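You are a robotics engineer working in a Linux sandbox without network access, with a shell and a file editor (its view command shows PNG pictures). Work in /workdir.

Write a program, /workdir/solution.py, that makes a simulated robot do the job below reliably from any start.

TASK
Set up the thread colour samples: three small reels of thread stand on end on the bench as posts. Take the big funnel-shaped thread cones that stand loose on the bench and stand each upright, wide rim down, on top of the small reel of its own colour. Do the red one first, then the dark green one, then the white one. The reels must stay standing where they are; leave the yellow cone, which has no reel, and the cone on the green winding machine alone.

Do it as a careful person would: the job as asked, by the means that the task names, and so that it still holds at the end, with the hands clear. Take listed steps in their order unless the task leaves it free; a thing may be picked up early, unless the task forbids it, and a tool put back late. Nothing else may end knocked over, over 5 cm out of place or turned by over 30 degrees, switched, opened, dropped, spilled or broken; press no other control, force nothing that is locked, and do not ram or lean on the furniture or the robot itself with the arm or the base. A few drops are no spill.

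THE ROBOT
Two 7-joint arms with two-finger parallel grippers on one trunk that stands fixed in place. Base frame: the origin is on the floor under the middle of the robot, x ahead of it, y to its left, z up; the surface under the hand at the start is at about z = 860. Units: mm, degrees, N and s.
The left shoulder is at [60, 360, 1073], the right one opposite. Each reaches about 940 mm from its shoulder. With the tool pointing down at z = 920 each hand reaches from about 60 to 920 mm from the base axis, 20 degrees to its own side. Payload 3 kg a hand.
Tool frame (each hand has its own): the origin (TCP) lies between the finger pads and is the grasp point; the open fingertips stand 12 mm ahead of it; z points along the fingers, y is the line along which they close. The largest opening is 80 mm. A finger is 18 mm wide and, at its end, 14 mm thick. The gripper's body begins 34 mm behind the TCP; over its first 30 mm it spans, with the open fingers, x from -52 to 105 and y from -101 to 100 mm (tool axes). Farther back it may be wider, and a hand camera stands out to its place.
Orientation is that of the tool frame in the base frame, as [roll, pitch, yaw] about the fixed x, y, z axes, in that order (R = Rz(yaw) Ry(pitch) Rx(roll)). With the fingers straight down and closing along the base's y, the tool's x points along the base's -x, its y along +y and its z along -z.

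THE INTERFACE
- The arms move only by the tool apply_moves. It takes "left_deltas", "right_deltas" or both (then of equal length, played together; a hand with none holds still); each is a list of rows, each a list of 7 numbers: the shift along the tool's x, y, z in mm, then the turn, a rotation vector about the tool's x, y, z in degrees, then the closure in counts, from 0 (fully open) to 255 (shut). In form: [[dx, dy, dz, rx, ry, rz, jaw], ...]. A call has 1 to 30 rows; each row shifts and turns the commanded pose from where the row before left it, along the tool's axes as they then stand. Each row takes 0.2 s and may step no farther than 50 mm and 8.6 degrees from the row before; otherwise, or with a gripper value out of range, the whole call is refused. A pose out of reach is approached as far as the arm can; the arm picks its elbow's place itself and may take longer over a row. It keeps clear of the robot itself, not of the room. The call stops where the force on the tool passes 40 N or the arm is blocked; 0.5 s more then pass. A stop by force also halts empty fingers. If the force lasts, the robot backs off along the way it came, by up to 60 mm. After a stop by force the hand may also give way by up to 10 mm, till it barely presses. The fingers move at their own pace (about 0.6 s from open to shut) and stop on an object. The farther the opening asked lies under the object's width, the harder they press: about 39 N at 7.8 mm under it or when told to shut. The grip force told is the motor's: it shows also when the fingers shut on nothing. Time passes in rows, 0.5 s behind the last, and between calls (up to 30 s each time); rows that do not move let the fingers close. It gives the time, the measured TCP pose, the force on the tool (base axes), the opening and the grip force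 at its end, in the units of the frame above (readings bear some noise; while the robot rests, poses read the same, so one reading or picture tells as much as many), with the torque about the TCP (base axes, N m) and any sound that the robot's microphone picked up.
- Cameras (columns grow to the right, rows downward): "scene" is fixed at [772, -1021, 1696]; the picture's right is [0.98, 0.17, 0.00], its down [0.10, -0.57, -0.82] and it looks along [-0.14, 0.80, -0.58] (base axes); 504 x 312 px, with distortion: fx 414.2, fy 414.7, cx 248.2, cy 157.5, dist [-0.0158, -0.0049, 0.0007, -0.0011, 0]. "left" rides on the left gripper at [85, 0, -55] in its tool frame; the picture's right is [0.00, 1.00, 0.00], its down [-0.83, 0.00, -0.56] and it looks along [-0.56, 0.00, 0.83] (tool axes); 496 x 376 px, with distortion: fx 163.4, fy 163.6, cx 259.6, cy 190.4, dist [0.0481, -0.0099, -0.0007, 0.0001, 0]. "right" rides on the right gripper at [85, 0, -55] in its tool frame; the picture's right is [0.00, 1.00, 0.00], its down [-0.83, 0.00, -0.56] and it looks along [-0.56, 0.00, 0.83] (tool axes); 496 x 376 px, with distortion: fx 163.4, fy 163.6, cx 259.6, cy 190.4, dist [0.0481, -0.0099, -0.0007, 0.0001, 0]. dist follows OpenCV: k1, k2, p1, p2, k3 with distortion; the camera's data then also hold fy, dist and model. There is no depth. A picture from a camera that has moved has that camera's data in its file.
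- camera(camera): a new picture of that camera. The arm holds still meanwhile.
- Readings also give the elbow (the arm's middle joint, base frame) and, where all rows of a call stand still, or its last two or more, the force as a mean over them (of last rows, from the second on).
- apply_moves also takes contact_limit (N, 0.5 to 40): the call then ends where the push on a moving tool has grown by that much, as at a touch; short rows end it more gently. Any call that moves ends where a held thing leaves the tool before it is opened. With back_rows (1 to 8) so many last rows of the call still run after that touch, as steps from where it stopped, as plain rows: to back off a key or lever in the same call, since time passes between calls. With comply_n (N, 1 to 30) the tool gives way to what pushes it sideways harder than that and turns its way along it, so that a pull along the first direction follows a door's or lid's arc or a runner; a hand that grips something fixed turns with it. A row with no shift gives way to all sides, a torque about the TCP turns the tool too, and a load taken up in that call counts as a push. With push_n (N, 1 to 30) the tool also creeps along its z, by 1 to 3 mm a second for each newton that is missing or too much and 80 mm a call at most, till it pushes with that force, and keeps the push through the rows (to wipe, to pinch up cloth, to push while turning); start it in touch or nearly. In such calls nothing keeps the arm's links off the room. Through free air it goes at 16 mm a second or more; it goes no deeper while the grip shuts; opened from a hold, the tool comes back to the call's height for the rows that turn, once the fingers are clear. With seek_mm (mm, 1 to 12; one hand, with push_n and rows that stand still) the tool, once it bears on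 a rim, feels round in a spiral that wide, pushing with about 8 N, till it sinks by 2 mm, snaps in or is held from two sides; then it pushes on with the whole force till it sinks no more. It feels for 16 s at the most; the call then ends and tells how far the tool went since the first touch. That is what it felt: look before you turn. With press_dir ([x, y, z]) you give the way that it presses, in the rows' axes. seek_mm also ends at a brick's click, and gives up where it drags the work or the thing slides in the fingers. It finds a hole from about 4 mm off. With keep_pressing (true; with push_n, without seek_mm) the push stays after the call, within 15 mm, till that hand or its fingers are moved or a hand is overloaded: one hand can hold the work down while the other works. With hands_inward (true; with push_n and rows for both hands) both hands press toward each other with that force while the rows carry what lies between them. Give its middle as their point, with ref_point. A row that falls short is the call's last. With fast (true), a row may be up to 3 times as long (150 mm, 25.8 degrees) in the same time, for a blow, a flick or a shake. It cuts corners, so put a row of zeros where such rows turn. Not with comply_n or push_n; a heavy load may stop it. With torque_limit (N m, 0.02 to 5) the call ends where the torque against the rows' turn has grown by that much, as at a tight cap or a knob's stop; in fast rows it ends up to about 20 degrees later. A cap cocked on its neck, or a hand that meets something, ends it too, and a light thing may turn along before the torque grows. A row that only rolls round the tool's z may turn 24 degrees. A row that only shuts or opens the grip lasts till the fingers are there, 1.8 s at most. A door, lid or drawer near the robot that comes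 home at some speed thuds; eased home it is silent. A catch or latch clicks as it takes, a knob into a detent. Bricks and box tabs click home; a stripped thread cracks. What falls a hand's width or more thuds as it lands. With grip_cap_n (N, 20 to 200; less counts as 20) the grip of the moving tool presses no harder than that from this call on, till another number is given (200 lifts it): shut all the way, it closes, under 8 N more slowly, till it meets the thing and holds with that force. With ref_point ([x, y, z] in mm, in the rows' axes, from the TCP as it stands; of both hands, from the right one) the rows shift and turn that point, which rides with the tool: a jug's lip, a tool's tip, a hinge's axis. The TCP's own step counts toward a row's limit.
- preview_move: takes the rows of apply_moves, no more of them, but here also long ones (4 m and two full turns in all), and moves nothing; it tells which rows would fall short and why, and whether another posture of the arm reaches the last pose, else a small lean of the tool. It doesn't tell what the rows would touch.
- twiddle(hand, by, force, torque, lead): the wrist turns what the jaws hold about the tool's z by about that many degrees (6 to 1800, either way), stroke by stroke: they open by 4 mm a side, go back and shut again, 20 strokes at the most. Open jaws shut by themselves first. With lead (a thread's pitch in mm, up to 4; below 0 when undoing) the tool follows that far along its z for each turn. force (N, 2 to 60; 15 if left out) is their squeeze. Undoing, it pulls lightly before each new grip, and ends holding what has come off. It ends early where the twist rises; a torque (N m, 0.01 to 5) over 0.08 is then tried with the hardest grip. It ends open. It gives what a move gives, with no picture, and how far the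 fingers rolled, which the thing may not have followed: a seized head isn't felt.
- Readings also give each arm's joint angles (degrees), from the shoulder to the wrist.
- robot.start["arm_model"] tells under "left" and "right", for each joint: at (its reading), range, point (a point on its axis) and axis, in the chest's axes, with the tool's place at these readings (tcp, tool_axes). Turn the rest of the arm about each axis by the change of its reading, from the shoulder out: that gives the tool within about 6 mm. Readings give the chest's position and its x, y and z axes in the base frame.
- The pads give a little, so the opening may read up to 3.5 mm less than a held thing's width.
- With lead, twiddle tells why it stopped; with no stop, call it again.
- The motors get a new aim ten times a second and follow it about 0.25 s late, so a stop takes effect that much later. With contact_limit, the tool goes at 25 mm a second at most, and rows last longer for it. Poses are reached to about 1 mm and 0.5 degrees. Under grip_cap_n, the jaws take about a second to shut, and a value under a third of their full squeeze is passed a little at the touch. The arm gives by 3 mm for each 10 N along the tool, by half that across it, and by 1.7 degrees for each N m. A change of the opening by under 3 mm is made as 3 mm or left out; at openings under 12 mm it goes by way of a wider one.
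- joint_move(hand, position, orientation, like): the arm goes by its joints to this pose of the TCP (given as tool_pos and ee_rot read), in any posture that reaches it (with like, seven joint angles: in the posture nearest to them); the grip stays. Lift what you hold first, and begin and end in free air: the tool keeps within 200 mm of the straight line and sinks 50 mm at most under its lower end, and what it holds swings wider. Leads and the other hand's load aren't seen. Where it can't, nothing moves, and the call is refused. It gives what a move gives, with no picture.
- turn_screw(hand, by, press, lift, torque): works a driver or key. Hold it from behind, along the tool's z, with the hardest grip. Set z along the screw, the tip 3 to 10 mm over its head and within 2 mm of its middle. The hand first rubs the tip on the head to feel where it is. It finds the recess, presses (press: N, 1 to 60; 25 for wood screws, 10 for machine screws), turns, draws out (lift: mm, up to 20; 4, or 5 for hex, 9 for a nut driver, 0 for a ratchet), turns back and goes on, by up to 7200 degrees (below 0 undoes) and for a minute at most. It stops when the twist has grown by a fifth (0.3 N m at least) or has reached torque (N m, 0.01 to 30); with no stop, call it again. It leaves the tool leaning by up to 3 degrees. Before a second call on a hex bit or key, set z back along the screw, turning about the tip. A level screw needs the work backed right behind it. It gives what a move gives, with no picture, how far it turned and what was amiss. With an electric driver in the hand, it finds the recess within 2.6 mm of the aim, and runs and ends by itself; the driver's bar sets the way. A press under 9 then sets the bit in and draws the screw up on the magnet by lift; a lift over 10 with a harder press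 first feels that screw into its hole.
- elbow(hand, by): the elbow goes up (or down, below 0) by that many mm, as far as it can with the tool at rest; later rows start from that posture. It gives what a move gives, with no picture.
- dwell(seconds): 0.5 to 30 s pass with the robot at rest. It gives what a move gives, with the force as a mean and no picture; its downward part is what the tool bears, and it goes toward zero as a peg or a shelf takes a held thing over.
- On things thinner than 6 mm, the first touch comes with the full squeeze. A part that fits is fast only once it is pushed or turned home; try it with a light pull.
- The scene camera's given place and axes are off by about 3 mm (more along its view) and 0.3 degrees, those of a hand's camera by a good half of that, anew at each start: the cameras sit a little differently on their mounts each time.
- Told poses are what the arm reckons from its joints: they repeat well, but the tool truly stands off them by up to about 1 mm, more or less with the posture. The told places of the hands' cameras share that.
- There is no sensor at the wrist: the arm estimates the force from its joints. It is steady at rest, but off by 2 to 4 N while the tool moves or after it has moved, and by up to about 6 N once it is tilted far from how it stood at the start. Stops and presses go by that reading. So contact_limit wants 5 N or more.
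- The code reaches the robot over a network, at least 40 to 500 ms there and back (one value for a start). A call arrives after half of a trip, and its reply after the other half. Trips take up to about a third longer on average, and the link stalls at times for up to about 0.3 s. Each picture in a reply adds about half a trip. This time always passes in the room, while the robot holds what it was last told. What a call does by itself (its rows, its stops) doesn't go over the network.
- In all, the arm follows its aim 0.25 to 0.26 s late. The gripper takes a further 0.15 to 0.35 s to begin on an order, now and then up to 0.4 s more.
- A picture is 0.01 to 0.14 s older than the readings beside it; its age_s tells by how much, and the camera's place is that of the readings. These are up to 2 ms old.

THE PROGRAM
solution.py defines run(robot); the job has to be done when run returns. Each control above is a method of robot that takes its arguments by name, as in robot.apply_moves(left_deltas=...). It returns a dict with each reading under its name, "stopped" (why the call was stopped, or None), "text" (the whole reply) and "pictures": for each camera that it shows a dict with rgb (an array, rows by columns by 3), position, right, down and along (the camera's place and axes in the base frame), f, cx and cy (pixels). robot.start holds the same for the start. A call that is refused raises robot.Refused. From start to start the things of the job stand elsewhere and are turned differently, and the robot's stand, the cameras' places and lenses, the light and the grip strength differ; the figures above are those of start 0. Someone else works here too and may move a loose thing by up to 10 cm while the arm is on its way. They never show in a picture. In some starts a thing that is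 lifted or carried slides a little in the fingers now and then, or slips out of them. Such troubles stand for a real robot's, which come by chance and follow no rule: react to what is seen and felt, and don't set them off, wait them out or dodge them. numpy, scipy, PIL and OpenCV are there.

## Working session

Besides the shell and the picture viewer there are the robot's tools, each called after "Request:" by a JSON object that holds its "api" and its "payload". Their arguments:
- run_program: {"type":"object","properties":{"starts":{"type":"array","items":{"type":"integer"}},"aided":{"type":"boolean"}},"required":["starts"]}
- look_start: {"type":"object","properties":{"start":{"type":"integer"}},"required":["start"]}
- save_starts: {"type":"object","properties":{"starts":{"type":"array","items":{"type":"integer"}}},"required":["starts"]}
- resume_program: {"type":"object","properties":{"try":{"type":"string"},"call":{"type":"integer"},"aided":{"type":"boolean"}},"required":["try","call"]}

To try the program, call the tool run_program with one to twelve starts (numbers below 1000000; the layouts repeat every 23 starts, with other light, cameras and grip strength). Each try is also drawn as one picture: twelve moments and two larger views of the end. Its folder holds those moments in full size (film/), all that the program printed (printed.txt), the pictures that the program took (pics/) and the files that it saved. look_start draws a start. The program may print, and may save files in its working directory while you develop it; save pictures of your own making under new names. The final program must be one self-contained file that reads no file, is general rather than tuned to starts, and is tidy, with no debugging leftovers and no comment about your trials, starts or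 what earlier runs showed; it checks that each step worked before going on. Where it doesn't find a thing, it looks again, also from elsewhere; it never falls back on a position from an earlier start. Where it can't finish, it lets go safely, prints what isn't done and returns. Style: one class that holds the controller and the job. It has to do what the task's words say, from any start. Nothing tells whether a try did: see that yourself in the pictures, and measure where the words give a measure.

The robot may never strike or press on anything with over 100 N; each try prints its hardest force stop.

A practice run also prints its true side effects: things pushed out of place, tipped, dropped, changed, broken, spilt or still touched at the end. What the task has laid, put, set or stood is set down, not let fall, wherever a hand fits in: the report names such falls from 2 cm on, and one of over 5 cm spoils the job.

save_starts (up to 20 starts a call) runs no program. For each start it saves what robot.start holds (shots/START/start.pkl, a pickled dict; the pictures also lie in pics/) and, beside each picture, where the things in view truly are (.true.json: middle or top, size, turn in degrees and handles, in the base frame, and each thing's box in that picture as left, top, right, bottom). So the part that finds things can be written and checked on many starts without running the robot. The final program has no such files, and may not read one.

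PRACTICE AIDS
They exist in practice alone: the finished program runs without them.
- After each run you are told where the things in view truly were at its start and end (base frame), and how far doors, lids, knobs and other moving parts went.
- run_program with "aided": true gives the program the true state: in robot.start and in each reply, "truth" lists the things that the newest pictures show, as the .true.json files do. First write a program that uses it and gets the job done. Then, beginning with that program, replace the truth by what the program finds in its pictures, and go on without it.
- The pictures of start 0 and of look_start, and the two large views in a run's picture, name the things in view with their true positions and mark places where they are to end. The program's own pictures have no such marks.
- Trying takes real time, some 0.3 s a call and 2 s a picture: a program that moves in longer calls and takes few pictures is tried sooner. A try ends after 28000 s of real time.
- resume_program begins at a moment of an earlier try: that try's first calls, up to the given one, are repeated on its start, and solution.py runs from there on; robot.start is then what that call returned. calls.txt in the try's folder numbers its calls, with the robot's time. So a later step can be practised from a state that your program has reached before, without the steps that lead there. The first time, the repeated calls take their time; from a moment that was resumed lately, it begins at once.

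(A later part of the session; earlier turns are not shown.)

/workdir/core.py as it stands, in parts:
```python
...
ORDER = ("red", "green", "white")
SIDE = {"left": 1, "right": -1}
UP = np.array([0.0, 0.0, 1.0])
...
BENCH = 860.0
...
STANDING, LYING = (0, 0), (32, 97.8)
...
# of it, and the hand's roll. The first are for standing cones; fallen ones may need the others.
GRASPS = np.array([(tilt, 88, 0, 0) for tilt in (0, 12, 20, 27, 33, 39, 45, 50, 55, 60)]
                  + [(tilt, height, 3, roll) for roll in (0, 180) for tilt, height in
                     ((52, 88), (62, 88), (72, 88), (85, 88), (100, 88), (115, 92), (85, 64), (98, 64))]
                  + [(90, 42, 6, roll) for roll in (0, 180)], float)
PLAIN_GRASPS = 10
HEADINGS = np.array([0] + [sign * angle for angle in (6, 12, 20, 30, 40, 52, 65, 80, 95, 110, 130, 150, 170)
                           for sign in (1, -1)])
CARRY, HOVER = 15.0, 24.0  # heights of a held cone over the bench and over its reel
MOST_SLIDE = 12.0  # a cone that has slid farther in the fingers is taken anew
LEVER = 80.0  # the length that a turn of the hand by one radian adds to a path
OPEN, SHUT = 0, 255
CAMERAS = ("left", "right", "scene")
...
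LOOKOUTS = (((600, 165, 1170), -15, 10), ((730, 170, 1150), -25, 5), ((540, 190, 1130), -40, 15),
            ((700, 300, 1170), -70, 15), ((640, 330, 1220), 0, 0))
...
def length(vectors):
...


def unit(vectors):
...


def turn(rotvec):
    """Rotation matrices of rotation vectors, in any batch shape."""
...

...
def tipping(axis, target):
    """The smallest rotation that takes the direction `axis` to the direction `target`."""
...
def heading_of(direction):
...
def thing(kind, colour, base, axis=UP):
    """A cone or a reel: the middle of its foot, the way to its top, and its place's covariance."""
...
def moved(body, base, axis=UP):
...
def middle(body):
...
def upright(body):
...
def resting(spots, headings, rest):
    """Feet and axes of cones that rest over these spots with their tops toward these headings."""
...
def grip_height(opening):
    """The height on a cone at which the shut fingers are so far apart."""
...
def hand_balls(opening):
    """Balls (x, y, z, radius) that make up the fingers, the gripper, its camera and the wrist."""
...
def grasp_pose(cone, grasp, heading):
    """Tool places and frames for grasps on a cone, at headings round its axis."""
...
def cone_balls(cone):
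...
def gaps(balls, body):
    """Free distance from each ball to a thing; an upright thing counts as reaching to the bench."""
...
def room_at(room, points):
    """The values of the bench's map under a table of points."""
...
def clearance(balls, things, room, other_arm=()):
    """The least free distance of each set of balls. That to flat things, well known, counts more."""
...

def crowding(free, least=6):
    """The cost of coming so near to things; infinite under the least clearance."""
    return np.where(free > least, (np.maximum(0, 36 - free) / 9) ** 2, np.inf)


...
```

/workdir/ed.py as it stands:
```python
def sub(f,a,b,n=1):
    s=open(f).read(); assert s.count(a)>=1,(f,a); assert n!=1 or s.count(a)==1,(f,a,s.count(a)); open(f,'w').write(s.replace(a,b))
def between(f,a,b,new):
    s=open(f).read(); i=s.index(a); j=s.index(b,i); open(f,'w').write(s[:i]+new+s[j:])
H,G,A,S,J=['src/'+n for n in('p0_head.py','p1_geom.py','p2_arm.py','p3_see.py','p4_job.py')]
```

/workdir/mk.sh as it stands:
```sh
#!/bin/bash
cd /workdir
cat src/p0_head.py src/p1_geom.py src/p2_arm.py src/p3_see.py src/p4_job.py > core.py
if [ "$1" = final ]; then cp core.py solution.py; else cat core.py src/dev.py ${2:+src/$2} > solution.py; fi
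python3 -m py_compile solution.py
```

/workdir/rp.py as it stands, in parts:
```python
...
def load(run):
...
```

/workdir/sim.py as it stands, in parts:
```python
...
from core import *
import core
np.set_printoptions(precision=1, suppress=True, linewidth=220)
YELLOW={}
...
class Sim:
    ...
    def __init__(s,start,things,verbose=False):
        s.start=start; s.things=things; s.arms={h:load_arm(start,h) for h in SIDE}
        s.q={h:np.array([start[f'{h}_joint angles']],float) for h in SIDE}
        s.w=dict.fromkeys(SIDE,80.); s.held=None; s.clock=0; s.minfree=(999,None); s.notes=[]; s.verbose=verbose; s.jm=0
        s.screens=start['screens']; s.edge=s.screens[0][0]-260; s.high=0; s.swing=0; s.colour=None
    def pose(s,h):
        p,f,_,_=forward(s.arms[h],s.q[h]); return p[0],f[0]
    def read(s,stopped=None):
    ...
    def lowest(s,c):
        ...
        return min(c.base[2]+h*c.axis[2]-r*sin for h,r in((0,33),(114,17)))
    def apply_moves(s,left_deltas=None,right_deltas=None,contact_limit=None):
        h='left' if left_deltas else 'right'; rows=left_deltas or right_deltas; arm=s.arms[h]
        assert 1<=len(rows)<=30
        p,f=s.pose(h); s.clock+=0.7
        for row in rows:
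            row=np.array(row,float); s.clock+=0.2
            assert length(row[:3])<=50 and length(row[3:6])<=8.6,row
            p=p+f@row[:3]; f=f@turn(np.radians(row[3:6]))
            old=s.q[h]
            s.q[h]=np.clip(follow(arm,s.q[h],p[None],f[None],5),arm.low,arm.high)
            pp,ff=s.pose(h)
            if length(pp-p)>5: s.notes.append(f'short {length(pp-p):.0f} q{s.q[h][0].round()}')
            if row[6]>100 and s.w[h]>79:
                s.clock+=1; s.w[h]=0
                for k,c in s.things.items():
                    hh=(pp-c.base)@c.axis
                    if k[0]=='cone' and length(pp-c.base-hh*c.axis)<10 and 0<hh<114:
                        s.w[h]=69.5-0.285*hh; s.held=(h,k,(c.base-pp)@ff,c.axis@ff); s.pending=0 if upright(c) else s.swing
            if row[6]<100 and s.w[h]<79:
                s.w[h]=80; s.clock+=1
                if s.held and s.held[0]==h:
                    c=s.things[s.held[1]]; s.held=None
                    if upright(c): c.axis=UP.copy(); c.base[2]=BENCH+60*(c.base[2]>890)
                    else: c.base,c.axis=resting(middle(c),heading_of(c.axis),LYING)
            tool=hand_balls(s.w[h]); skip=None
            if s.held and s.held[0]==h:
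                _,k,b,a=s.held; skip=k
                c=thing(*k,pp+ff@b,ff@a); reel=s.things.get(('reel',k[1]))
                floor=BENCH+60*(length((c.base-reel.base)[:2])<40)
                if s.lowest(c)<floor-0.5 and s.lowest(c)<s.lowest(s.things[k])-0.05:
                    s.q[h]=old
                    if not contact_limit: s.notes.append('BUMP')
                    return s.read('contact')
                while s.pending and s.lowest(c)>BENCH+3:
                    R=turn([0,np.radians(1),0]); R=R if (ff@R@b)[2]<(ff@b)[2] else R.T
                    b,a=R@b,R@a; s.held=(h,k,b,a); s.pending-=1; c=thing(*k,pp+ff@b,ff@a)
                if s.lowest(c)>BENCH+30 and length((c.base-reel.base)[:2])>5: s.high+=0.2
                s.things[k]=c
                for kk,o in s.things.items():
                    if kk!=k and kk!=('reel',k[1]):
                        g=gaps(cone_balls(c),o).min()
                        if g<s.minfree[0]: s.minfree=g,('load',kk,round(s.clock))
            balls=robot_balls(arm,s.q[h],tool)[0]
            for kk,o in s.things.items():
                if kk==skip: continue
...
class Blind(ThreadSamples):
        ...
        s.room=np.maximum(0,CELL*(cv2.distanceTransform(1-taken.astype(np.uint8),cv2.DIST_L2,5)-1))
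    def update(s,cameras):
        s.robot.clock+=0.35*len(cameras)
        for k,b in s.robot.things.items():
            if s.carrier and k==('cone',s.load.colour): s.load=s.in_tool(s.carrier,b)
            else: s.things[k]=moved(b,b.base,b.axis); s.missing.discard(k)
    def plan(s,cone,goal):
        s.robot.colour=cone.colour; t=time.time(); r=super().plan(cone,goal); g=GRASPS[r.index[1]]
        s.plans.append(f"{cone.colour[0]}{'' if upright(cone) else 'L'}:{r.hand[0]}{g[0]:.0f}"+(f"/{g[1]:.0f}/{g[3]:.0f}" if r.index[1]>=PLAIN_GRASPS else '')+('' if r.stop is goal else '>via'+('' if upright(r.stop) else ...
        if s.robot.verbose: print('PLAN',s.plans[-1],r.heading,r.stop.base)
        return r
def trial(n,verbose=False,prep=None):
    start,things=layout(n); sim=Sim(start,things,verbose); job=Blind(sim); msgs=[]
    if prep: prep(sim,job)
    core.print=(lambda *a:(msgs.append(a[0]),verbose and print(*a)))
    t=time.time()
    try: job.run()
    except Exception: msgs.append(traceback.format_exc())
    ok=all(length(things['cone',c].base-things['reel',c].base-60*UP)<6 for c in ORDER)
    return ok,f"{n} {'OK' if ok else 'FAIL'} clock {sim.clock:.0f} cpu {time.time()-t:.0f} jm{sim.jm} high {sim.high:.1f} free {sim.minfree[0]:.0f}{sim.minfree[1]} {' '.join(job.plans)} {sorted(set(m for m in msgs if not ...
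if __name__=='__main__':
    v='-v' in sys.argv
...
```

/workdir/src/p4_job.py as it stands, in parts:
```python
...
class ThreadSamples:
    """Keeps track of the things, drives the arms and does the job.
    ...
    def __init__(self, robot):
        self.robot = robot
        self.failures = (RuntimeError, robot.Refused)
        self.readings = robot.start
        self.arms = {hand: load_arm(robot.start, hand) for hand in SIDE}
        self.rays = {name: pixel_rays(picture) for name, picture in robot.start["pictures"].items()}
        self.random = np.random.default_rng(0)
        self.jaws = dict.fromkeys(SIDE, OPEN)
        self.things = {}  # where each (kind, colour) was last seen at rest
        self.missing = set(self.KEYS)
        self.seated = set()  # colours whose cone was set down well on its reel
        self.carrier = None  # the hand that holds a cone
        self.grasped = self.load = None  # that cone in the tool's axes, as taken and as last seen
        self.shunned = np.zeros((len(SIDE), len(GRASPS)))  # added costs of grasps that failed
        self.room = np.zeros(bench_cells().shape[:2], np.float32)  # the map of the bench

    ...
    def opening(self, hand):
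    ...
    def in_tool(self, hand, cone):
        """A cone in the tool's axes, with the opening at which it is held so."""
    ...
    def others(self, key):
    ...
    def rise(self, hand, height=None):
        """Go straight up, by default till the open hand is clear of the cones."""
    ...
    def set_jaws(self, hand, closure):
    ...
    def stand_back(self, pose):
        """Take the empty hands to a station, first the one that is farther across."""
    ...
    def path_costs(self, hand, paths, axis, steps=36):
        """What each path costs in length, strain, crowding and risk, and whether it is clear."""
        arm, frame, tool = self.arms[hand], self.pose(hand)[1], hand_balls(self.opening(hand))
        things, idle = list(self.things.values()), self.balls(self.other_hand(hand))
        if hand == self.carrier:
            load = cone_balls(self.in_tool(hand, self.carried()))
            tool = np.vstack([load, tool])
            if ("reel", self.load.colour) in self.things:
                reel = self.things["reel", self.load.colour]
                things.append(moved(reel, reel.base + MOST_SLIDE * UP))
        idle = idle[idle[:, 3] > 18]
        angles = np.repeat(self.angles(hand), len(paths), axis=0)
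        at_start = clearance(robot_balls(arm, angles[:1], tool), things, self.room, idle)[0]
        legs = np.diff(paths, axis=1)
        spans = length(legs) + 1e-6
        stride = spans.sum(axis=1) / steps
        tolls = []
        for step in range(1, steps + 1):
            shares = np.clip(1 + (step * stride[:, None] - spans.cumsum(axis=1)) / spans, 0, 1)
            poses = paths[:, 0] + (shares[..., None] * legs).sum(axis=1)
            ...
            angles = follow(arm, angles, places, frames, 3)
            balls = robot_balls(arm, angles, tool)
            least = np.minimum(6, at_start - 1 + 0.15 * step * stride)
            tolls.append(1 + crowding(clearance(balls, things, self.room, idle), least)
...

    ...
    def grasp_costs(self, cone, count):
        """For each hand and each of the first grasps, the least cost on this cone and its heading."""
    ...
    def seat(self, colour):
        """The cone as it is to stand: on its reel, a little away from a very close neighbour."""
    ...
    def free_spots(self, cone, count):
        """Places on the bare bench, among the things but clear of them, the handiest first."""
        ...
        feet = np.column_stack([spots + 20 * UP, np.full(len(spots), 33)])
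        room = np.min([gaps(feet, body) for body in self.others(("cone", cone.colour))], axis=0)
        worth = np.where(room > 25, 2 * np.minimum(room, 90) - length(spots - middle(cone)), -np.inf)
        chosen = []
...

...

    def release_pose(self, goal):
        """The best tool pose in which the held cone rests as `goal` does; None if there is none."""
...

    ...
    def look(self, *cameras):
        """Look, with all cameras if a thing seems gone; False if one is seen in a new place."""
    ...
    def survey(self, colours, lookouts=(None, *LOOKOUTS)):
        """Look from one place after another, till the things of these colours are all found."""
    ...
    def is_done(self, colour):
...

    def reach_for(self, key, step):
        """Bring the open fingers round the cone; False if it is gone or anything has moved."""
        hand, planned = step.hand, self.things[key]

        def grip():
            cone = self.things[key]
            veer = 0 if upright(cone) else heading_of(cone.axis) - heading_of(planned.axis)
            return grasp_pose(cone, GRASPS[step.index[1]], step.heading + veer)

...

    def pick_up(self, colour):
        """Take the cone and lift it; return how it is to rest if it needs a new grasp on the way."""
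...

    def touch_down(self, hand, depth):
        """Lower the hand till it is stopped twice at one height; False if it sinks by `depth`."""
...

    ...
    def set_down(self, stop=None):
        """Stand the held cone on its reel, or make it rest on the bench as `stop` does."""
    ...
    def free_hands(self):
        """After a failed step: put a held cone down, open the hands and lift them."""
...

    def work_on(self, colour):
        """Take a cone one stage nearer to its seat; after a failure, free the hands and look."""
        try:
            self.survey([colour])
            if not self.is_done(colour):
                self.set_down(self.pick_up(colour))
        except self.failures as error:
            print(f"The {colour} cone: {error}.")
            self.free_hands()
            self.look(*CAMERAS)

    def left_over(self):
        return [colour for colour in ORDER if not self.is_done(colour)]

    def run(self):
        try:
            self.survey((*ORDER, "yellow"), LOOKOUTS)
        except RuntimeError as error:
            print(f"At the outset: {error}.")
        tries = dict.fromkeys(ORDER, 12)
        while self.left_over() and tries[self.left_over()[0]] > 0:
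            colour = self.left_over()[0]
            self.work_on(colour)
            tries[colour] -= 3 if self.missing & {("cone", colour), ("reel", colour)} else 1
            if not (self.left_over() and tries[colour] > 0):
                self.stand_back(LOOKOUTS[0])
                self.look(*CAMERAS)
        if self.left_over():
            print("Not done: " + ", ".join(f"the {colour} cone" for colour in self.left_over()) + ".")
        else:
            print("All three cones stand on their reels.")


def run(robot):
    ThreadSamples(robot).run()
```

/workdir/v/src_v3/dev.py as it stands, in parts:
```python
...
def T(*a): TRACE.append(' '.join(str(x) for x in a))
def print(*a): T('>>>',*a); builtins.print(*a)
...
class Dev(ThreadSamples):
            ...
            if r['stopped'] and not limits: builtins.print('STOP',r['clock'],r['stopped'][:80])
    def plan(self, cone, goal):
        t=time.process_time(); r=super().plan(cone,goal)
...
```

```bash
cd /workdir && export OMP_NUM_THREADS=1 OPENBLAS_NUM_THREADS=1 && python3 - <<'E'
from ed import *
sub('sim.py','''                if s.lowest(c)>BENCH+30 and length''','''                if s.slip and s.slip(s,k,c):
                    s.held=None; s.w[h]=0; s.slip=None
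                    return s.read('the held thing left the tool')
                if s.lowest(c)>BENCH+30 and length''')
sub('sim.py','s.colour=None\n','s.colour=None; s.slip=None; s.jaw=dict.fromkeys(SIDE,0)\n')
sub('sim.py','contact_limit=None):','contact_limit=None,grip_cap_n=None):')
sub('sim.py','''            if row[6]>100 and s.w[h]>79:
''','''            was,s.jaw[h]=s.jaw[h],row[6]
            if row[6]>250 and was<250:
''')
sub('sim.py','''            if row[6]<100 and s.w[h]<79:
                s.w[h]=80; s.clock+=1
''','''            if row[6]<250 and row[6]!=was:
                s.w[h]=80*(1-row[6]/255); s.clock+=1
''')
E
cat > mc.py <<'E'
from sim import *
def surf(c):
    a=np.arange(16)*np.pi/8; R=tipping(UP,c.axis)
    p=np.array([[r*np.cos(t),r*np.sin(t),h] for h,r in((0,33),(25,29),(50,26),(75,23),(97,20.5),(114,11)) for t in a])
    return np.column_stack([c.base+p@R.T,np.zeros(len(p))])
def gap(c,th,k):
    out=99
    for kk,o in th.items():
        if kk==k: continue
        P=surf(c)
        if o.base[2]>BENCH+45: P=P[P[:,2]>BENCH+58]
        if len(P): out=min(out,gaps(P,o).min())
    return out
def make(seed):
    rng=np.random.default_rng(seed); n=seed%23; info={}
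    def prep(sim,job):
        col=ORDER[rng.integers(3)]; sim.swing=rng.choice([0,8,15,25]); trig=rng.uniform(45,65)
        def slip(s,k,c):
            if k[1]!=col or s.lowest(c)<BENCH+trig: return False
            for _ in range(200):
                h=rng.uniform(0,360); d=np.array([np.cos(np.radians(h)),np.sin(np.radians(h)),0])
                f=thing(*k,*resting(c.base+d*(57+rng.uniform(20,60)),h,LYING))
                ok=lambda f: gap(f,s.things,k)>0 and (room_at(job.room,surf(f)[None])>0).all()
                if ok(f): break
            apex=f.base+240*f.axis; a=rng.normal(0,15)
            for _ in range(int(abs(a)*2)):
                R=turn(np.radians(0.5*np.sign(a))*UP); g=thing(*k,apex+R@(f.base-apex),R@f.axis)
                if not ok(g): break
                f=g
            s.things[k]=f; s.minfree=(999,None)
            info.update(p=middle(f).round(),h=round(heading_of(f.axis)),sw=s.swing,gap=round(gap(f,s.things,k)),things=copy.deepcopy(s.things),colour=col)
            return True
        sim.slip=slip
    return n,prep,info
if __name__=='__main__':
    v='-v' in sys.argv
    for seed in [int(a) for a in sys.argv[1:] if a!='-v']:
        n,prep,info=make(seed); ok,s=trial(n,v,prep)
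        pickle.dump(info,open(f'mc/{seed}.pkl','wb'))
        print(f"s{seed}",info['p'][:2],'h',info['h'],'sw',info['sw'],'gap',info['gap'],s.replace('The ','').replace(' cone','').replace('the slipped out of the fingers.','slip'),flush=True)
E
mkdir -p mc; (timeout 570 python3 mc.py $(seq 0 29) > r1.txt 2>&1 & timeout 570 python3 mc.py $(seq 30 59) > r2.txt 2>&1; wait); cat r1.txt r2.txt | grep -c " OK "; cat r1.txt r2.txt | wc -l; grep -h FAIL r1.txt r2.txt | cut -c1-260
```

```text
41
62
s3 [705.  74.] h 4 sw 0 gap 15 3 FAIL clock 95 cpu 8 jm0 high 2.4 free 76('arm', ('reel', 'white'), 75, 0) r:l20 g:r20 w:r20 ['Not done: the white.', 'white: no clear grasp takes the white where it belongs.', 'white: slip'] []
s7 [718. -41.] h 109 sw 15 gap 36 7 FAIL clock 128 cpu 60 jm0 high 3.0 free 4('bench', 108) r:r20 g:r39 w:r20 wL:r85/64/0 wL:r85/88/0 wL:r85/88/180 wL:r85/64/0 wL:r85/64/180(3s) wL:r85/88/0(3s) wL:r85/88/180(3s) wL:r85/64/0(3s) wL:l85/64/180(3s) wL:l85/64/0(3s
s8 [746. -33.] h 172 sw 8 gap 2 8 FAIL clock 96 cpu 10 jm0 high 2.8 free 44('arm', ('cone', 'green'), 77, 14) r:l27 g:r27 w:r27 ['Not done: the white.', 'white: no clear grasp takes the white where it belongs.', 'white: slip'] []
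s10 [674. -83.] h 145 sw 25 gap 0 10 FAIL clock 91 cpu 9 jm0 high 2.2 free 53('arm', ('cone', 'red'), 71, 20) r:r33 g:r20 w:r20 ['Not done: the white.', 'white: no clear grasp takes the white where it belongs.', 'white: slip'] []
s13 [ 969. -219.] h 55 sw 25 gap 99 13 FAIL clock 100 cpu 9 jm0 high 2.8 free 62('arm', ('cone', 'green'), 80, 14) r:l20 g:l20 w:r12 ['Not done: the white.', 'white: no clear grasp takes the white where it belongs.', 'white: slip'] []
s19 [804.  68.] h 109 sw 8 gap 25 19 FAIL clock 69 cpu 7 jm0 high 1.6 free 96('arm', ('cone', 'white'), 49, 22) r:l20 g:r27 ['Not done: the green, the white.', 'green: no clear grasp takes the green where it belongs.', 'green: slip'] []
s23 [854.  97.] h 52 sw 15 gap 21 0 FAIL clock 42 cpu 5 jm0 high 0.2 free 82('arm', ('reel', 'red'), 21, 0) r:r33 ['Not done: the red, the green, the white.', 'red: no clear grasp takes the red where it belongs.', 'red: slip'] []
s25 [897. -70.] h 7 sw 0 gap 1 2 FAIL clock 96 cpu 10 jm0 high 4.2 free 46('arm', ('cone', 'white'), 75, 22) r:r45>via r:l27 g:l27 ['Not done: the green, the white.', 'green: no clear grasp takes the green where it belongs.', 'green: slip'] []
s26 [788. -74.] h 44 sw 8 gap 8 3 FAIL clock 117 cpu 78 jm0 high 2.4 free 13('bench', 89) r:l20 g:r20 w:r20 wL:r90/42/180(3s) wL:r90/42/180(3s) wL:r90/42/0>viaL(4s) wL:r90/42/180(4s) wL:r98/64/180(4s) wL:r90/42/0>viaL(4s) wL:r90/42/180(4s) wL:r98/64/180(4s) wL
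s30 [864. 111.] h 29 sw 0 gap 99 7 FAIL clock 43 cpu 4 jm0 high 0.2 free 66('arm', ('cone', 'green'), 23, 22) r:r20 ['Not done: the red, the green, the white.', 'red: no clear grasp takes the red where it belongs.', 'red: slip'] []
s32 [1065.  -66.] h -40 sw 0 gap 0 9 FAIL clock 124 cpu 11 jm0 high 4.2 free 50('arm', ('cone', 'green'), 103, 19) r:r20>via r:l50 g:r20 w:r39 ['Not done: the white.', 'white: no clear grasp takes the white where it belongs.', 'white: slip'] []
s33 [ 715. -163.] h -149 sw 8 gap 19 10 FAIL clock 91 cpu 8 jm0 high 2.2 free 53('arm', ('cone', 'red'), 71, 20) r:r33 g:r20 w:r20 ['Not done: the white.', 'white: no clear grasp takes the white where it belongs.', 'white: slip'] []
s35 [903.  12.] h -2 sw 8 gap 2 12 FAIL clock 43 cpu 5 jm0 high 0.2 free 86('arm', ('reel', 'red'), 23, 3) r:l20 ['Not done: the red, the green, the white.', 'red: no clear grasp takes the red where it belongs.', 'red: slip'] []
s37 [865.  60.] h 36 sw 15 gap 0 14 FAIL clock 43 cpu 5 jm0 high 0.2 free 52('arm', ('cone', 'white'), 23, 22) r:l20 ['Not done: the red, the green, the white.', 'red: no clear grasp takes the red where it belongs.', 'red: slip'] []
s39 [ 870. -118.] h -19 sw 15 gap 81 16 FAIL clock 99 cpu 9 jm1 high 2.6 free 57('arm', ('cone', 'red'), 75, 6) r:l39 g:r20 w:r20 ['Not done: the white.', 'white: no clear grasp takes the white where it belongs.', 'white: slip'] []
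s41 [984. -47.] h 45 sw 25 gap 1 18 FAIL clock 76 cpu 7 jm1 high 1.6 free 97('arm', ('reel', 'green'), 53, 3) r:l45 g:r39 ['Not done: the green, the white.', 'green: no clear grasp takes the green where it belongs.', 'green: slip'] []
s55 [807. -44.] h -161 sw 25 gap 3 9 FAIL clock 124 cpu 12 jm0 high 4.4 free 59('arm', ('cone', 'green'), 104, 19) r:r20>via r:l50 g:r20 w:r39 ['Not done: the white.', 'white: no clear grasp takes the white where it belongs.', 'white: slip'] []
s58 [653.  89.] h 77 sw 8 gap 28 12 FAIL clock 72 cpu 7 jm1 high 1.4 free 78('arm', ('cone', 'white'), 49, 22) r:l20 g:l20 ['Not done: the green, the white.', 'green: no clear grasp takes the green where it belongs.', 'green: slip'] []
s59 [ 873. -139.] h 39 sw 15 gap 1 13 FAIL clock 100 cpu 10 jm0 high 2.8 free 62('arm', ('cone', 'green'), 80, 14) r:l20 g:l20 w:r12 ['Not done: the white.', 'white: no clear grasp takes the white where it belongs.', 'white: slip'] []
```

```bash
cd /workdir && export OMP_NUM_THREADS=1 OPENBLAS_NUM_THREADS=1 && cat > top.py <<'E'
from mc import *
COL=dict(red=(200,30,30),green=(20,130,60),white=(150,150,150),yellow=(220,170,0))
def top(things,title,S=0.52):
    im=np.full((300,300,3),255,np.uint8); px=lambda p: np.stack([150-(p[...,1]+30)*S,300-(p[...,0]-540)*S],-1)
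    for sy in(360,-360):
        for r in (800,880): cv2.circle(im,tuple(px(np.array([60,sy])).astype(int).tolist()),int(r*S),(200,200,255),1)
    for k,b in things.items():
        if k[0]=='reel': cv2.circle(im,tuple(px(b.base).astype(int).tolist()),int(20*S),COL[k[1]],-1)
        elif upright(b): cv2.circle(im,tuple(px(b.base).astype(int).tolist()),int(33*S),COL[k[1]],4 if b.base[2]>900 else 1)
        else: cv2.polylines(im,[cv2.convexHull(px(surf(b)).astype(np.int32))],True,COL[k[1]],2)
    cv2.putText(im,title,(3,14),0,0.5,(0,0,0)); im[-1]=im[:,-1]=0
    return im
if __name__=='__main__':
    ims=[top(pickle.load(open(f'mc/{s}.pkl','rb'))['things'],s) for s in sys.argv[1:]]
    while len(ims)%5: ims.append(np.zeros_like(ims[0]))
    cv2.imwrite('v/a.png',np.vstack([np.hstack(ims[i:i+5]) for i in range(0,len(ims),5)])[...,::-1])
E
python3 top.py $(grep -h FAIL r1.txt r2.txt | cut -d' ' -f1 | tr -d s); grep -h -E "^s(7|26) " r1.txt | cut -c260-900; grep -v "^s" r1.txt r2.txt | cut -c1-200
```

```text
s) wL:r100/88/180(3s) ['Not done: the white.', 'hand stays where it is: no clear path for the right hand.', 'white: no clear path for the right hand.', 'white: slip', 'white: the right hand did not arrive: contact.'] ['BUMP', 'short 6 q[ 19.  56.   2.  34.  20. 112.  22.]', 'short 13 q[ 18.  67.   6.  13.  17. 121.  27.]']
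L:r90/42/0>viaL(4s) wL:r98/64/0>viaL(4s) wL:r90/42/180(4s) ['Not done: the white.', 'hand stays where it is: no clear path for the right hand.', 'white: no clear path for the right hand.', 'white: slip', 'While putting the down: the right hand did not arrive: contact.'] ['BUMP', 'short 9 q[  18.   55.   14.   37.  -20.   95. -198.]', 'short 10 q[  21.   62.   11.   21.  -19.  102. -200.]']
r1.txt:/workdir/core.py:684: UserWarning: Gimbal lock detected. Setting third angle to zero since it is not possible to uniquely determine all angles.
r1.txt:  self.readings = self.robot.apply_moves(**{f"{hand}_deltas": rows[first:first + 30]}, **limits)
```

View /workdir/v/a.png

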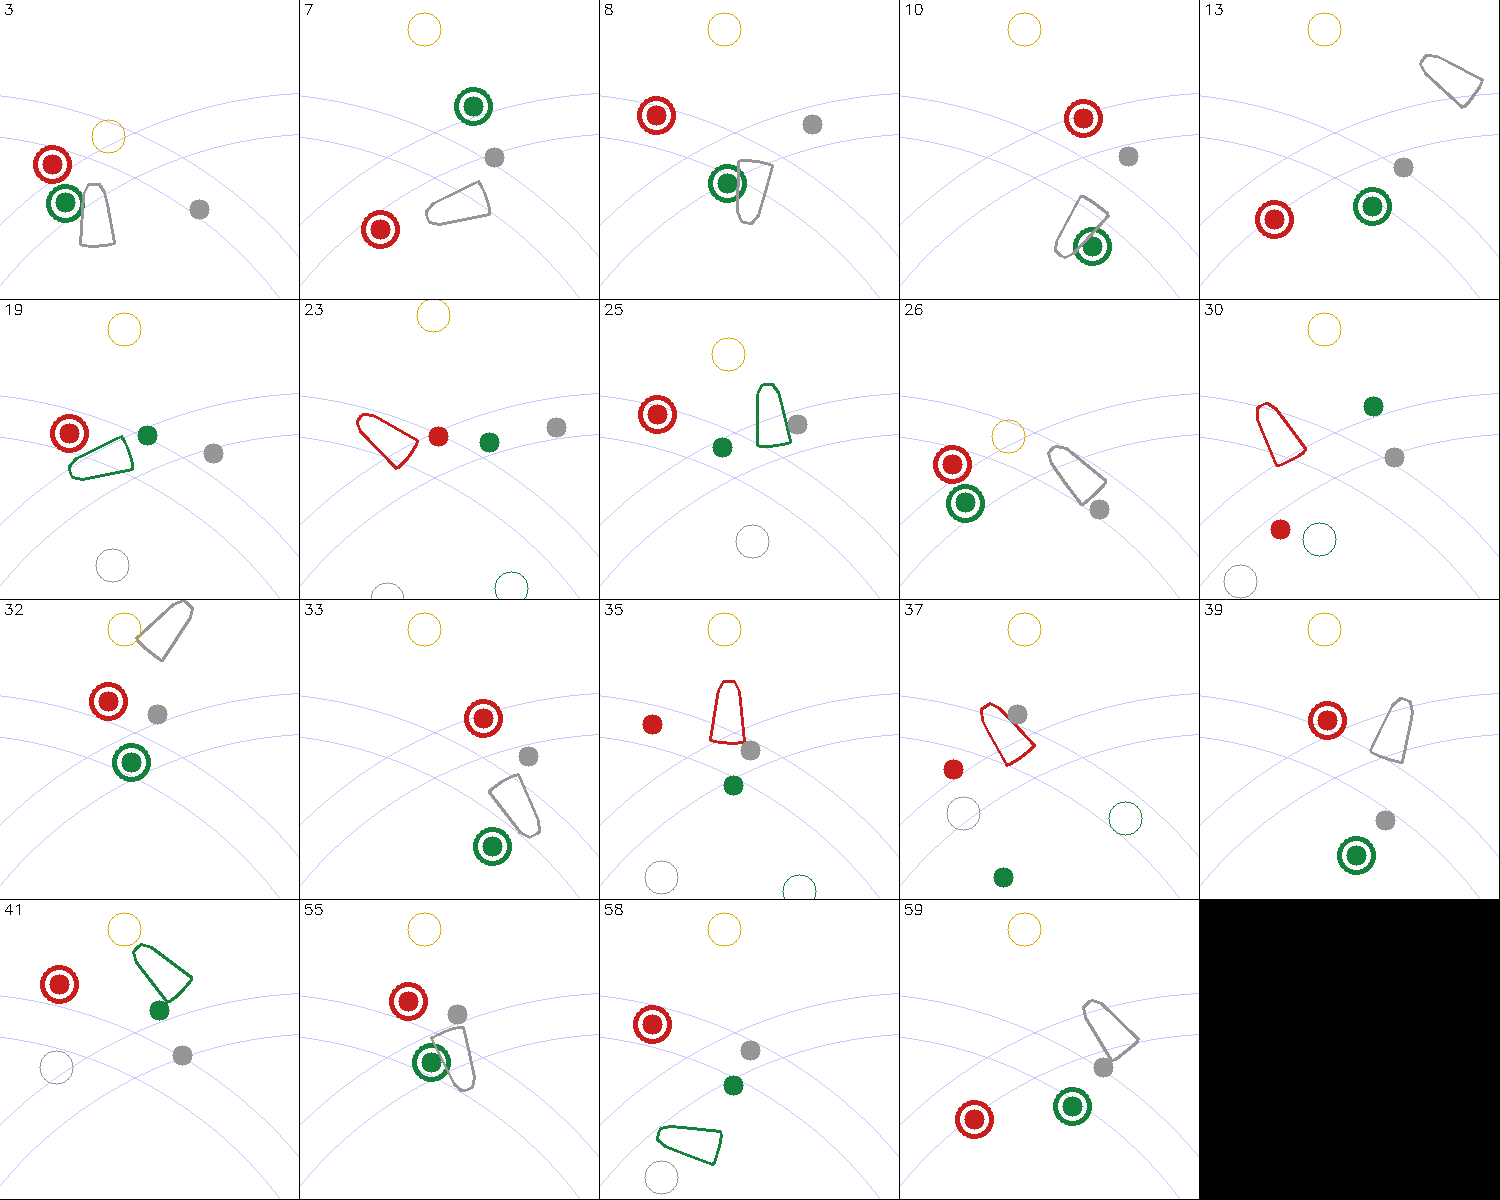

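```bash
cd /workdir && export OMP_NUM_THREADS=1 OPENBLAS_NUM_THREADS=1 && cat > t1.py <<'E'
from mc import *
c=thing('cone','red',*resting(np.array([700,0,860.]),0,LYING))
a=np.arange(48)*np.pi/24; R=tipping(UP,c.axis); prof=np.array([(0,33),(2,33),(6,31),(97,20.5),(106,12),(106.1,11),(114,11)])
P=np.array([[r*np.cos(t),r*np.sin(t),h] for h in np.arange(0,114.1,2) for r in [np.interp(h,*prof.T)] for t in a]); P=c.base+P@R.T
B=hand_balls(80)
for roll in (0,180):
  print('roll',roll)
  for h in (14,22,30,42,55,64,76,88,94):
    row=[]
    for tilt in (45,52,62,72,85,98,108,115,122,130,140,150):
        for short in range(0,16):
            p,f=grasp_pose(c,np.array([tilt,h,short,roll],float),np.array(0.))
            C=p+B[:,:3]@f.T
            g=(cdist(C[6:],P).min(1)-B[6:,3]).min(); fl=(C[:,2]-B[:,3]).min()-860
            if g>-0.5 and fl>2: break
        row.append(f'{tilt}:{short if short<15 else "-"}')
    print(h,*row)
E
python3 t1.py; python3 mc.py 7 -v | grep -A14 slipped | cut -c1-150 | head -30;  python3 mc.py 26 -v | grep -A14 slipped | cut -c1-150 | head -30
```

```text
roll 0
14 45:- 52:- 62:- 72:10 85:0 98:2 108:4 115:5 122:4 130:1 140:11 150:-
22 45:- 52:- 62:- 72:9 85:0 98:0 108:5 115:7 122:9 130:8 140:12 150:-
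30 45:- 52:- 62:- 72:8 85:0 98:0 108:2 115:7 122:11 130:13 140:13 150:-
42 45:- 52:- 62:- 72:7 85:0 98:0 108:0 115:4 122:11 130:- 140:- 150:-
55 45:- 52:- 62:7 72:2 85:0 98:0 108:0 115:2 122:7 130:- 140:- 150:-
64 45:8 52:8 62:4 72:0 85:0 98:0 108:0 115:1 122:6 130:14 140:- 150:-
76 45:5 52:0 62:0 72:0 85:0 98:0 108:0 115:0 122:4 130:12 140:- 150:-
88 45:8 52:0 62:0 72:0 85:0 98:0 108:0 115:0 122:2 130:10 140:- 150:-
94 45:9 52:0 62:0 72:0 85:0 98:0 108:2 115:5 122:2 130:12 140:- 150:-
roll 180
14 45:- 52:- 62:4 72:0 85:0 98:2 108:4 115:5 122:4 130:1 140:0 150:0
22 45:- 52:- 62:2 72:0 85:0 98:0 108:5 115:7 122:9 130:8 140:4 150:0
30 45:- 52:- 62:1 72:0 85:0 98:0 108:2 115:7 122:11 130:13 140:12 150:7
42 45:- 52:- 62:0 72:0 85:0 98:9 108:12 115:8 122:11 130:- 140:- 150:-
55 45:- 52:- 62:0 72:0 85:0 98:10 108:- 115:- 122:- 130:- 140:- 150:-
64 45:- 52:- 62:2 72:0 85:0 98:7 108:- 115:- 122:- 130:- 140:- 150:-
76 45:- 52:- 62:4 72:0 85:0 98:6 108:- 115:- 122:- 130:- 140:- 150:-
88 45:- 52:- 62:6 72:0 85:0 98:4 108:- 115:- 122:- 130:- 140:- 150:-
94 45:- 52:- 62:7 72:0 85:0 98:4 108:14 115:- 122:- 130:- 140:- 150:-
The white cone: the cone slipped out of the fingers.
    78.3 r rows 1 [ 751.3 -148.2 1032. ] [-180.   20. -156.] q[27, 24, -12, 99, 11, 39, -14] w80
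    80.0 r rows 5 [ 751.3 -148.2 1090. ] [-180.   20. -156.] q[27, 21, -12, 94, 10, 46, -13] w80
PLAN wL:r85/64/0 108.55986256804117 [ 814. -115.  920.]
    84.7 r rows 15 [715.7 -34.1 999.9] [180.  -12.8 -71.4] q[31, 39, -2, 72, -12, 72, -75] w80
    86.8 r rows 5 [715.7 -34.1 931.2] [-180.   -12.8  -71.4] q[31, 43, -2, 76, -12, 64, -74] w80
    89.3 r rows 9 [715.7 -34.1 886.2] [-180.   -12.8  -71.4] q[31, 46, -2, 77, -12, 60, -73] w80
    91.5 r rows 1 [715.7 -34.1 886.2] [-180.   -12.8  -71.4] q[31, 46, -2, 77, -12, 60, -73] w51
    92.8 r rows 3 [715.7 -34.1 916.2] [-180.   -12.8  -71.4] q[31, 44, -2, 76, -12, 63, -74] w51
The white cone: the right hand did not arrive: contact.
    98.7 r rows 16 [662.5 -83.3 901.3] [ 166.1  -23.1 -162.7] q[26, 45, -8, 74, 20, 84, -2] w51
   101.0 r rows 8 [697.6 -50.6 901.2] [ 166.6  -27.3 -175.4] q[24, 58, -7, 52, 25, 94, 14] w51
   102.6 r rows 1 [697.6 -50.6 896.2] [ 166.6  -27.3 -175.4] q[24, 58, -7, 52, 25, 93, 13] w51
   107.9 r rows 1 [697.6 -50.6 887.2] [ 166.6  -27.3 -175.4] q[24, 59, -7, 53, 25, 92, 13] w80
   110.8 r rows 11 [ 697.6  -50.6 1009.3] [ 166.6  -27.3 -175.4] q[22, 57, -6, 39, 25, 107, 19] w80
The white cone: the cone slipped out of the fingers.
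    75.2 r rows 1 [ 657.1  -67.1 1009. ] [ 180.    20.  -138.2] q[12, 16, 14, 114, 3, 32, -19] w80
    77.3 r rows 7 [ 657.1  -67.1 1090. ] [ 180.    20.  -138.2] q[11, 11, 15, 108, 4, 42, -19] w80
PLAN wL:r90/42/180(3s) 37.838792949237416 [ 714. -125.  920.]
    84.2 r rows 26 [ 777.1  -83.7 1004.8] [174.    7.8  43.8] q[13, 58, 26, 40, -29, 91, -195] w80
    86.3 r rows 5 [777.1 -83.7 937.2] [174.    7.8  43.8] q[11, 58, 26, 50, -30, 82, -192] w80
    88.8 r rows 9 [777.1 -83.7 892.2] [174.    7.8  43.8] q[10, 61, 25, 53, -31, 77, -191] w80
    91.0 r rows 1 [777.1 -83.7 892.2] [174.    7.8  43.8] q[10, 61, 25, 53, -31, 77, -191] w58
    92.3 r rows 3 [777.1 -83.7 922.2] [174.    7.8  43.8] q[11, 59, 25, 51, -30, 80, -192] w58
The white cone: no clear path for the right hand.
While putting the cone down: the right hand did not arrive: contact.
    97.6 r rows 1 [777.1 -83.7 922.2] [174.    7.8  43.8] q[11, 59, 25, 51, -30, 80, -192] w80
    99.7 r rows 7 [ 777.1  -83.7 1004.8] [174.    7.8  43.8] q[13, 58, 26, 40, -29, 91, -195] w80
   102.4 r rows 8 [ 762.6  -88.3 1084.9] [173.9   7.6  43.8] q[22, 60, 6, 21, -14, 104, -201] w80
PLAN wL:r90/42/180(3s) 38.67233871030809 [ 714. -125.  920.]
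```

```bash
cd /workdir && export OMP_NUM_THREADS=1 OPENBLAS_NUM_THREADS=1 && python3 - <<'E'
from ed import *
between(H,'GRASPS = np.array','PLAIN_GRASPS','''GRASPS = np.array([(tilt, 88, 0, 0) for tilt in (0, 12, 20, 27, 33, 39, 45, 50, 55, 60)]
                  + [(tilt, 88, 3, roll) for tilt in (52, 62, 72, 85, 100) for roll in (0, 180)]
                  + [(*grasp, roll) for roll in (0, 180) for grasp in
                     ((85, 64, 3), (98, 64, 3), (90, 42, 6), (100, 24, 4), (115, 22, 7), (130, 22, 8))]
                  + [(115, 88, 3, 0), (112, 64, 3, 0), (112, 42, 4, 0), (70, 48, 3, 180), (140, 22, 5, 180)], float)
''')
between(A,'def crowding','@@@' if 0 else 'def crowding','')
s=open(A).read(); s=s[:s.index('def crowding')]+'''def crowding(free, least=2):
    """The cost of coming so near to things; infinite under the least clearance."""
    return np.where(free > least, (np.maximum(0, 36 - free) / 9) ** 2 + np.maximum(0, 7 - free) ** 2, np.inf)
'''; open(A,'w').write(s)
sub(J,'least = np.minimum(6, at_start - 1 + 0.15 * step * stride)','least = np.minimum(at_start - 1 + 0.15 * step * stride, 1 + 0.15 * (steps - step) * stride).clip(max=6)')
sub(J,'''        self.carrier = None  # the hand''','''        self.hemmed = None  # the colour of a cone for which room is being made
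        self.tries = dict.fromkeys(ORDER, 14)
        self.carrier = None  # the hand''')
sub(J,'''        room = np.min([gaps(feet, body) for body in self.others(("cone", cone.colour))], axis=0)
''','''        room = np.min([gaps(feet, body) - ELBOW_ROOM * (cone.colour != body.colour == self.hemmed)
                       for body in self.others(("cone", cone.colour))], axis=0)
''')
sub(H,'''LEVER = 80.0''','''ELBOW_ROOM = 100.0  # a cone that is nearer than this may be in the way of the hand
LEVER = 80.0''')
between(J,'    def plan(self','    def release_pose','''    def plan(self, cone, due):
        """A hand, a grasp and its heading, and any stop on the bench; None if no grasp is clear.

        A cone that is due goes to its seat, by way of a stop if it needs a new grasp. Any other
        only goes to a stop.
        """
        count = PLAIN_GRASPS if upright(cone) else len(GRASPS)
        picks, headings = self.grasp_costs(cone, count)
        picks += self.shunned
        known = self.grasp_costs(self.seat(cone.colour), count)[0] if due else np.zeros(picks.shape)
        onward, stops = known + (0 if due else np.inf), np.full(picks.shape, None)
        spots = self.free_spots(cone, 20)
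        standing = [moved(cone, spot) for spot in spots]
        lying = [moved(cone, *resting(spot, heading_of(cone.axis) + veer, LYING))
                 for spot in spots[:8] for veer in (0, -50, 50)]
        for options, bearable in ((standing, 10), ([] if upright(cone) else lying, 30)):
            if (picks + onward).min() < bearable or np.isinf(picks.min()):
                break
            for stop in options:
                there, _ = self.grasp_costs(stop, count)
                by_way = there + (there + known).min() + 5 + length(stop.base - cone.base) / 200
                stops[by_way < onward] = stop
                onward = np.minimum(onward, by_way)
            known = onward
        if np.isinf((picks + onward).min()):
            return None
        best = np.unravel_index((picks + onward).argmin(), picks.shape)
        return Record(cone=cone, hand=list(SIDE)[best[0]], index=best, heading=headings[best], stop=stops[best])

    def choose_step(self, colour):
        """The plan for a cone or, where it lacks room, one that takes another cone out of its way."""
        cone = self.things["cone", colour]
        step = self.plan(cone, due=colour == self.left_over()[0])
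        if step:
            return step
        self.hemmed = colour

        def distance(other):
            places = [cone] if self.is_done(other) else [cone, self.seat(colour)]
            return min(gaps(cone_balls(place), self.things["cone", other]).min() for place in places)

        for other in sorted((other for other in ORDER if other != colour and ("cone", other) in self.things),
                            key=distance):
            step = distance(other) < ELBOW_ROOM and self.plan(self.things["cone", other], due=False)
            if step:
                return step
        raise RuntimeError(f"no clear grasp takes the {colour} cone where it belongs")

''')
sub(J,'''    def reach_for(self, key, step):''','''    def reach_for(self, step):''')
sub(J,'''        hand, planned = step.hand, self.things[key]
''','''        hand, key = step.hand, ("cone", step.cone.colour)
''')
sub(J,'heading_of(planned.axis)','heading_of(step.cone.axis)')
between(J,'    def pick_up','    def touch_down','''    def pick_up(self, step):
        """Shut the fingers on the cone and lift it."""
        hand, colour = step.hand, step.cone.colour
        self.seated -= set(ORDER[ORDER.index(colour):])
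        self.set_jaws(hand, SHUT)
        if abs(grip_height(self.opening(hand)) - GRASPS[step.index[1], 1]) > 21:
            raise RuntimeError("the fingers did not close on the cone as expected")
        cone = self.things.pop(("cone", colour))
        load = self.in_tool(hand, cone)
        load.base[1], load.axis = 0, unit(load.axis * [1, 0, 1])
        load.play = 0.02 if upright(cone) else 0.2
        self.carrier, self.grasped, self.load = hand, load, load
        self.rise(hand, CARRY if upright(cone) else 2 * CARRY)
        if not upright(cone):
            self.look(hand, "scene")

''')
s=open(J).read(); s=s[:s.index('    def work_on')]+'''    def work_on(self, colour):
        """Take a cone one stage nearer to its seat; after a failure, free the hands and look."""
        self.tries[colour] -= 1
        try:
            self.survey([colour])
            if self.is_done(colour):
                return
            step = self.choose_step(colour)
            self.shunned[step.index] += 4
            if self.reach_for(step):
                self.pick_up(step)
                self.set_down(step.stop)
                self.shunned[:] = 0
                self.hemmed = None if step.cone.colour == self.hemmed else self.hemmed
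        except self.failures as error:
            print(f"The {colour} cone: {error}.")
            self.tries[colour] -= 3 * any(other == colour for _, other in self.missing)
            self.free_hands()
            self.look(*CAMERAS)

    def left_over(self):
        return [colour for colour in ORDER if not self.is_done(colour)]

    def next_colour(self):
        """The colour to work on now; None if all is done or no try is left."""
        queue = [self.hemmed, *self.left_over()[:1]]
        return next((colour for colour in queue if colour and self.tries[colour] > 0), None)

    def run(self):
        try:
            self.survey((*ORDER, "yellow"), LOOKOUTS)
        except RuntimeError as error:
            print(f"At the outset: {error}.")
        while self.next_colour():
            self.work_on(self.next_colour())
            if not self.next_colour():
                self.stand_back(LOOKOUTS[0])
                self.look(*CAMERAS)
        if self.left_over():
            print("Not done: " + ", ".join(f"the {colour} cone" for colour in self.left_over()) + ".")
        else:
            print("All three cones stand on their reels.")


def run(robot):
    ThreadSamples(robot).run()
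'''; open(J,'w').write(s)
between('src/dev.py','    def plan(','    def update','''    def choose_step(self, colour):
        t=time.process_time(); r=super().choose_step(colour); cone=r.cone
        s=f"P {self.readings['clock']:.0f}s {cone.colour[0]} {'' if upright(cone) else 'LYING '}{r.hand[0]} {GRASPS[r.index[1]][:1 if r.index[1]<PLAIN_GRASPS else 4].astype(int)}"+('' if r.stop is None else f" via {r.stop.base[:2].round()} {'up' if upright(r.stop) else 'lying'}")
        T('PLAN',s,r.heading,time.process_time()-t)
        if r.stop or not upright(cone): builtins.print(s)
        return r
''')
between('sim.py','    def plan(','def trial','''    def choose_step(s,colour):
        t=time.time(); r=super().choose_step(colour); g=GRASPS[r.index[1]]; cone=r.cone; s.robot.colour=cone.colour
        s.plans.append(f"{cone.colour[0]}{'' if upright(cone) else 'L'}:{r.hand[0]}{g[0]:.0f}"+(f"/{g[1]:.0f}/{g[3]:.0f}" if r.index[1]>=PLAIN_GRASPS else '')+('' if r.stop is None else '>v'+('' if upright(r.stop) else 'L')))
        if s.robot.verbose: print('PLAN',s.plans[-1],r.heading,r.stop and r.stop.base,time.time()-t)
        return r
''')
sub('sim.py','floor=BENCH+60*(length((c.base-reel.base)[:2])<40)','floor=BENCH+60*(length((c.base-reel.base)[:2])<40 and c.axis[2]>0.95)')
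sub('sim.py','import core\n','import core, warnings; warnings.simplefilter("ignore")\n')
E
./mk.sh; cat > mcr.sh <<'E'
#!/bin/bash
# run seeds on two cores
export OMP_NUM_THREADS=1 OPENBLAS_NUM_THREADS=1
cd /workdir; echo "$@" | tr ' ' '\n' | xargs -P2 -n3 python3 mc.py > r1.txt 2>&1
echo OK $(grep -c " OK " r1.txt) of $(wc -l < r1.txt)
E
chmod +x mcr.sh; ./mcr.sh 3 7 8 10 13 19 23 25 26 30 32 33 35 37 39 41 55 58 59; sed 's/ cpu.*free / /; s/ takes the .* where it belongs//g' r1.txt | cut -c1-330
```

```text
OK 13 of 19
s10 [674. -83.] h 145 sw 25 gap 0 10 OK clock 141 -17('load', ('cone', 'green'), 85) r:r33 g:r20 w:r20 wL:r130/22/180>vL wL:r62/88/0 ['white: slip'] []
s3 [705.  74.] h 4 sw 0 gap 15 3 OK clock 148 1('load', ('cone', 'green'), 93) r:l20 g:r20 w:r20 wL:l115/22/0>vL wL:r52/88/0 ['white: slip'] []
s13 [ 969. -219.] h 55 sw 25 gap 99 13 FAIL clock 99 62('arm', ('cone', 'green'), 80, 14) r:l20 g:l20 w:r12 ['Not done: the white.', 'white: no clear grasp.', 'white: slip'] []
s19 [804.  68.] h 109 sw 8 gap 25 19 OK clock 199 13('bench', 87) r:l20 g:r27 r:l20>v gL:l90/42/180>vL r:l20 gL:r70/48/180 w:r20 ['green: slip'] []
s23 [854.  97.] h 52 sw 15 gap 21 0 OK clock 153 9('bench', 36) r:r33 rL:l100/24/180>vL rL:l62/88/0 g:r20 w:r20 ['red: slip'] []
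s25 [897. -70.] h 7 sw 0 gap 1 2 FAIL clock 95 46('arm', ('cone', 'white'), 75, 22) r:r45>v r:l27 g:l27 ['Not done: the green, the white.', 'green: no clear grasp.', 'green: slip'] []
s7 [718. -41.] h 109 sw 15 gap 36 7 FAIL clock 127 4('bench', 108) r:r20 g:r39 w:r20 wL:r85/64/0 wL:r70/48/180 wL:r85/88/0 wL:r85/88/180 wL:r85/64/180 wL:r70/48/180 wL:r85/88/0 wL:r85/88/180 wL:r85/64/0 wL:l85/64/180 ['Not done: the white.', 'hand stays where it is: no clear path for the right hand.', 'white: no clear path for t
s8 [746. -33.] h 172 sw 8 gap 2 8 OK clock 200 0('load', ('reel', 'green'), 120) r:l27 g:r27 w:r27 g:l20>v wL:l52/88/0>v g:l20 w:r27 ['white: slip'] []
s26 [788. -74.] h 44 sw 8 gap 8 3 OK clock 152 10('bench', 111) r:l20 g:r20 w:r20 wL:r90/42/180 wL:r70/48/180 ['white: no clear path for the right hand.', 'white: slip'] []
s35 [903.  12.] h -2 sw 8 gap 2 12 FAIL clock 42 86('arm', ('reel', 'red'), 23, 3) r:l20 ['Not done: the red, the green, the white.', 'red: no clear grasp.', 'red: slip'] []
s30 [864. 111.] h 29 sw 0 gap 99 7 OK clock 153 9('bench', 38) r:r20 rL:l100/24/180>vL rL:l62/88/0 g:r39 w:r20 ['red: slip'] []
s37 [865.  60.] h 36 sw 15 gap 0 14 OK clock 171 -4('load', ('reel', 'white'), 37) r:l20 rL:l115/22/180>vL rL:l100/88/180 r:l20 g:r20 w:l39 ['red: no clear path for the left hand.', 'red: slip'] []
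s32 [1065.  -66.] h -40 sw 0 gap 0 9 FAIL clock 233 15('arm', ('cone', 'green'), 118, 15) r:r20>v r:l50 g:r20 w:r39 r:l45>v g:r20>v r:l50 g:r20 ['Not done: the white.', 'white: no clear grasp.', 'white: slip'] []
s39 [ 870. -118.] h -19 sw 15 gap 81 16 OK clock 149 9('bench', 86) r:l39 g:r20 w:r20 wL:r100/24/180>vL wL:r85/64/0 ['white: slip'] []
s33 [ 715. -163.] h -149 sw 8 gap 19 10 OK clock 141 7('bench', 113) r:r33 g:r20 w:r20 wL:r100/24/180>vL wL:r52/88/0 ['white: slip'] []
s41 [984. -47.] h 45 sw 25 gap 1 18 FAIL clock 75 97('arm', ('reel', 'green'), 53, 3) r:l45 g:r39 ['Not done: the green, the white.', 'green: no clear grasp.', 'green: slip'] []
s55 [807. -44.] h -161 sw 25 gap 3 9 OK clock 234 0('load', ('reel', 'green'), 151) r:r20>v r:l50 g:r20 w:r39 g:l20>v wL:r52/88/0>v g:l20 w:r39 ['white: slip'] []
s59 [ 873. -139.] h 39 sw 15 gap 1 13 OK clock 238 7('arm', ('reel', 'white'), 153, 22) r:l20 g:l20 w:r12 g:l20>v wL:r112/64/0>vL wL:r85/88/180>v g:l20 w:r12 ['white: no clear path for the right hand.', 'white: slip'] ['short 7 q[   6.   54.   13.   35.  -10.   85. -107.]']
s58 [653.  89.] h 77 sw 8 gap 28 12 OK clock 155 7('bench', 93) r:l20 g:l20 gL:r100/24/0>vL gL:l52/88/0 w:r20 ['green: slip'] []
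```

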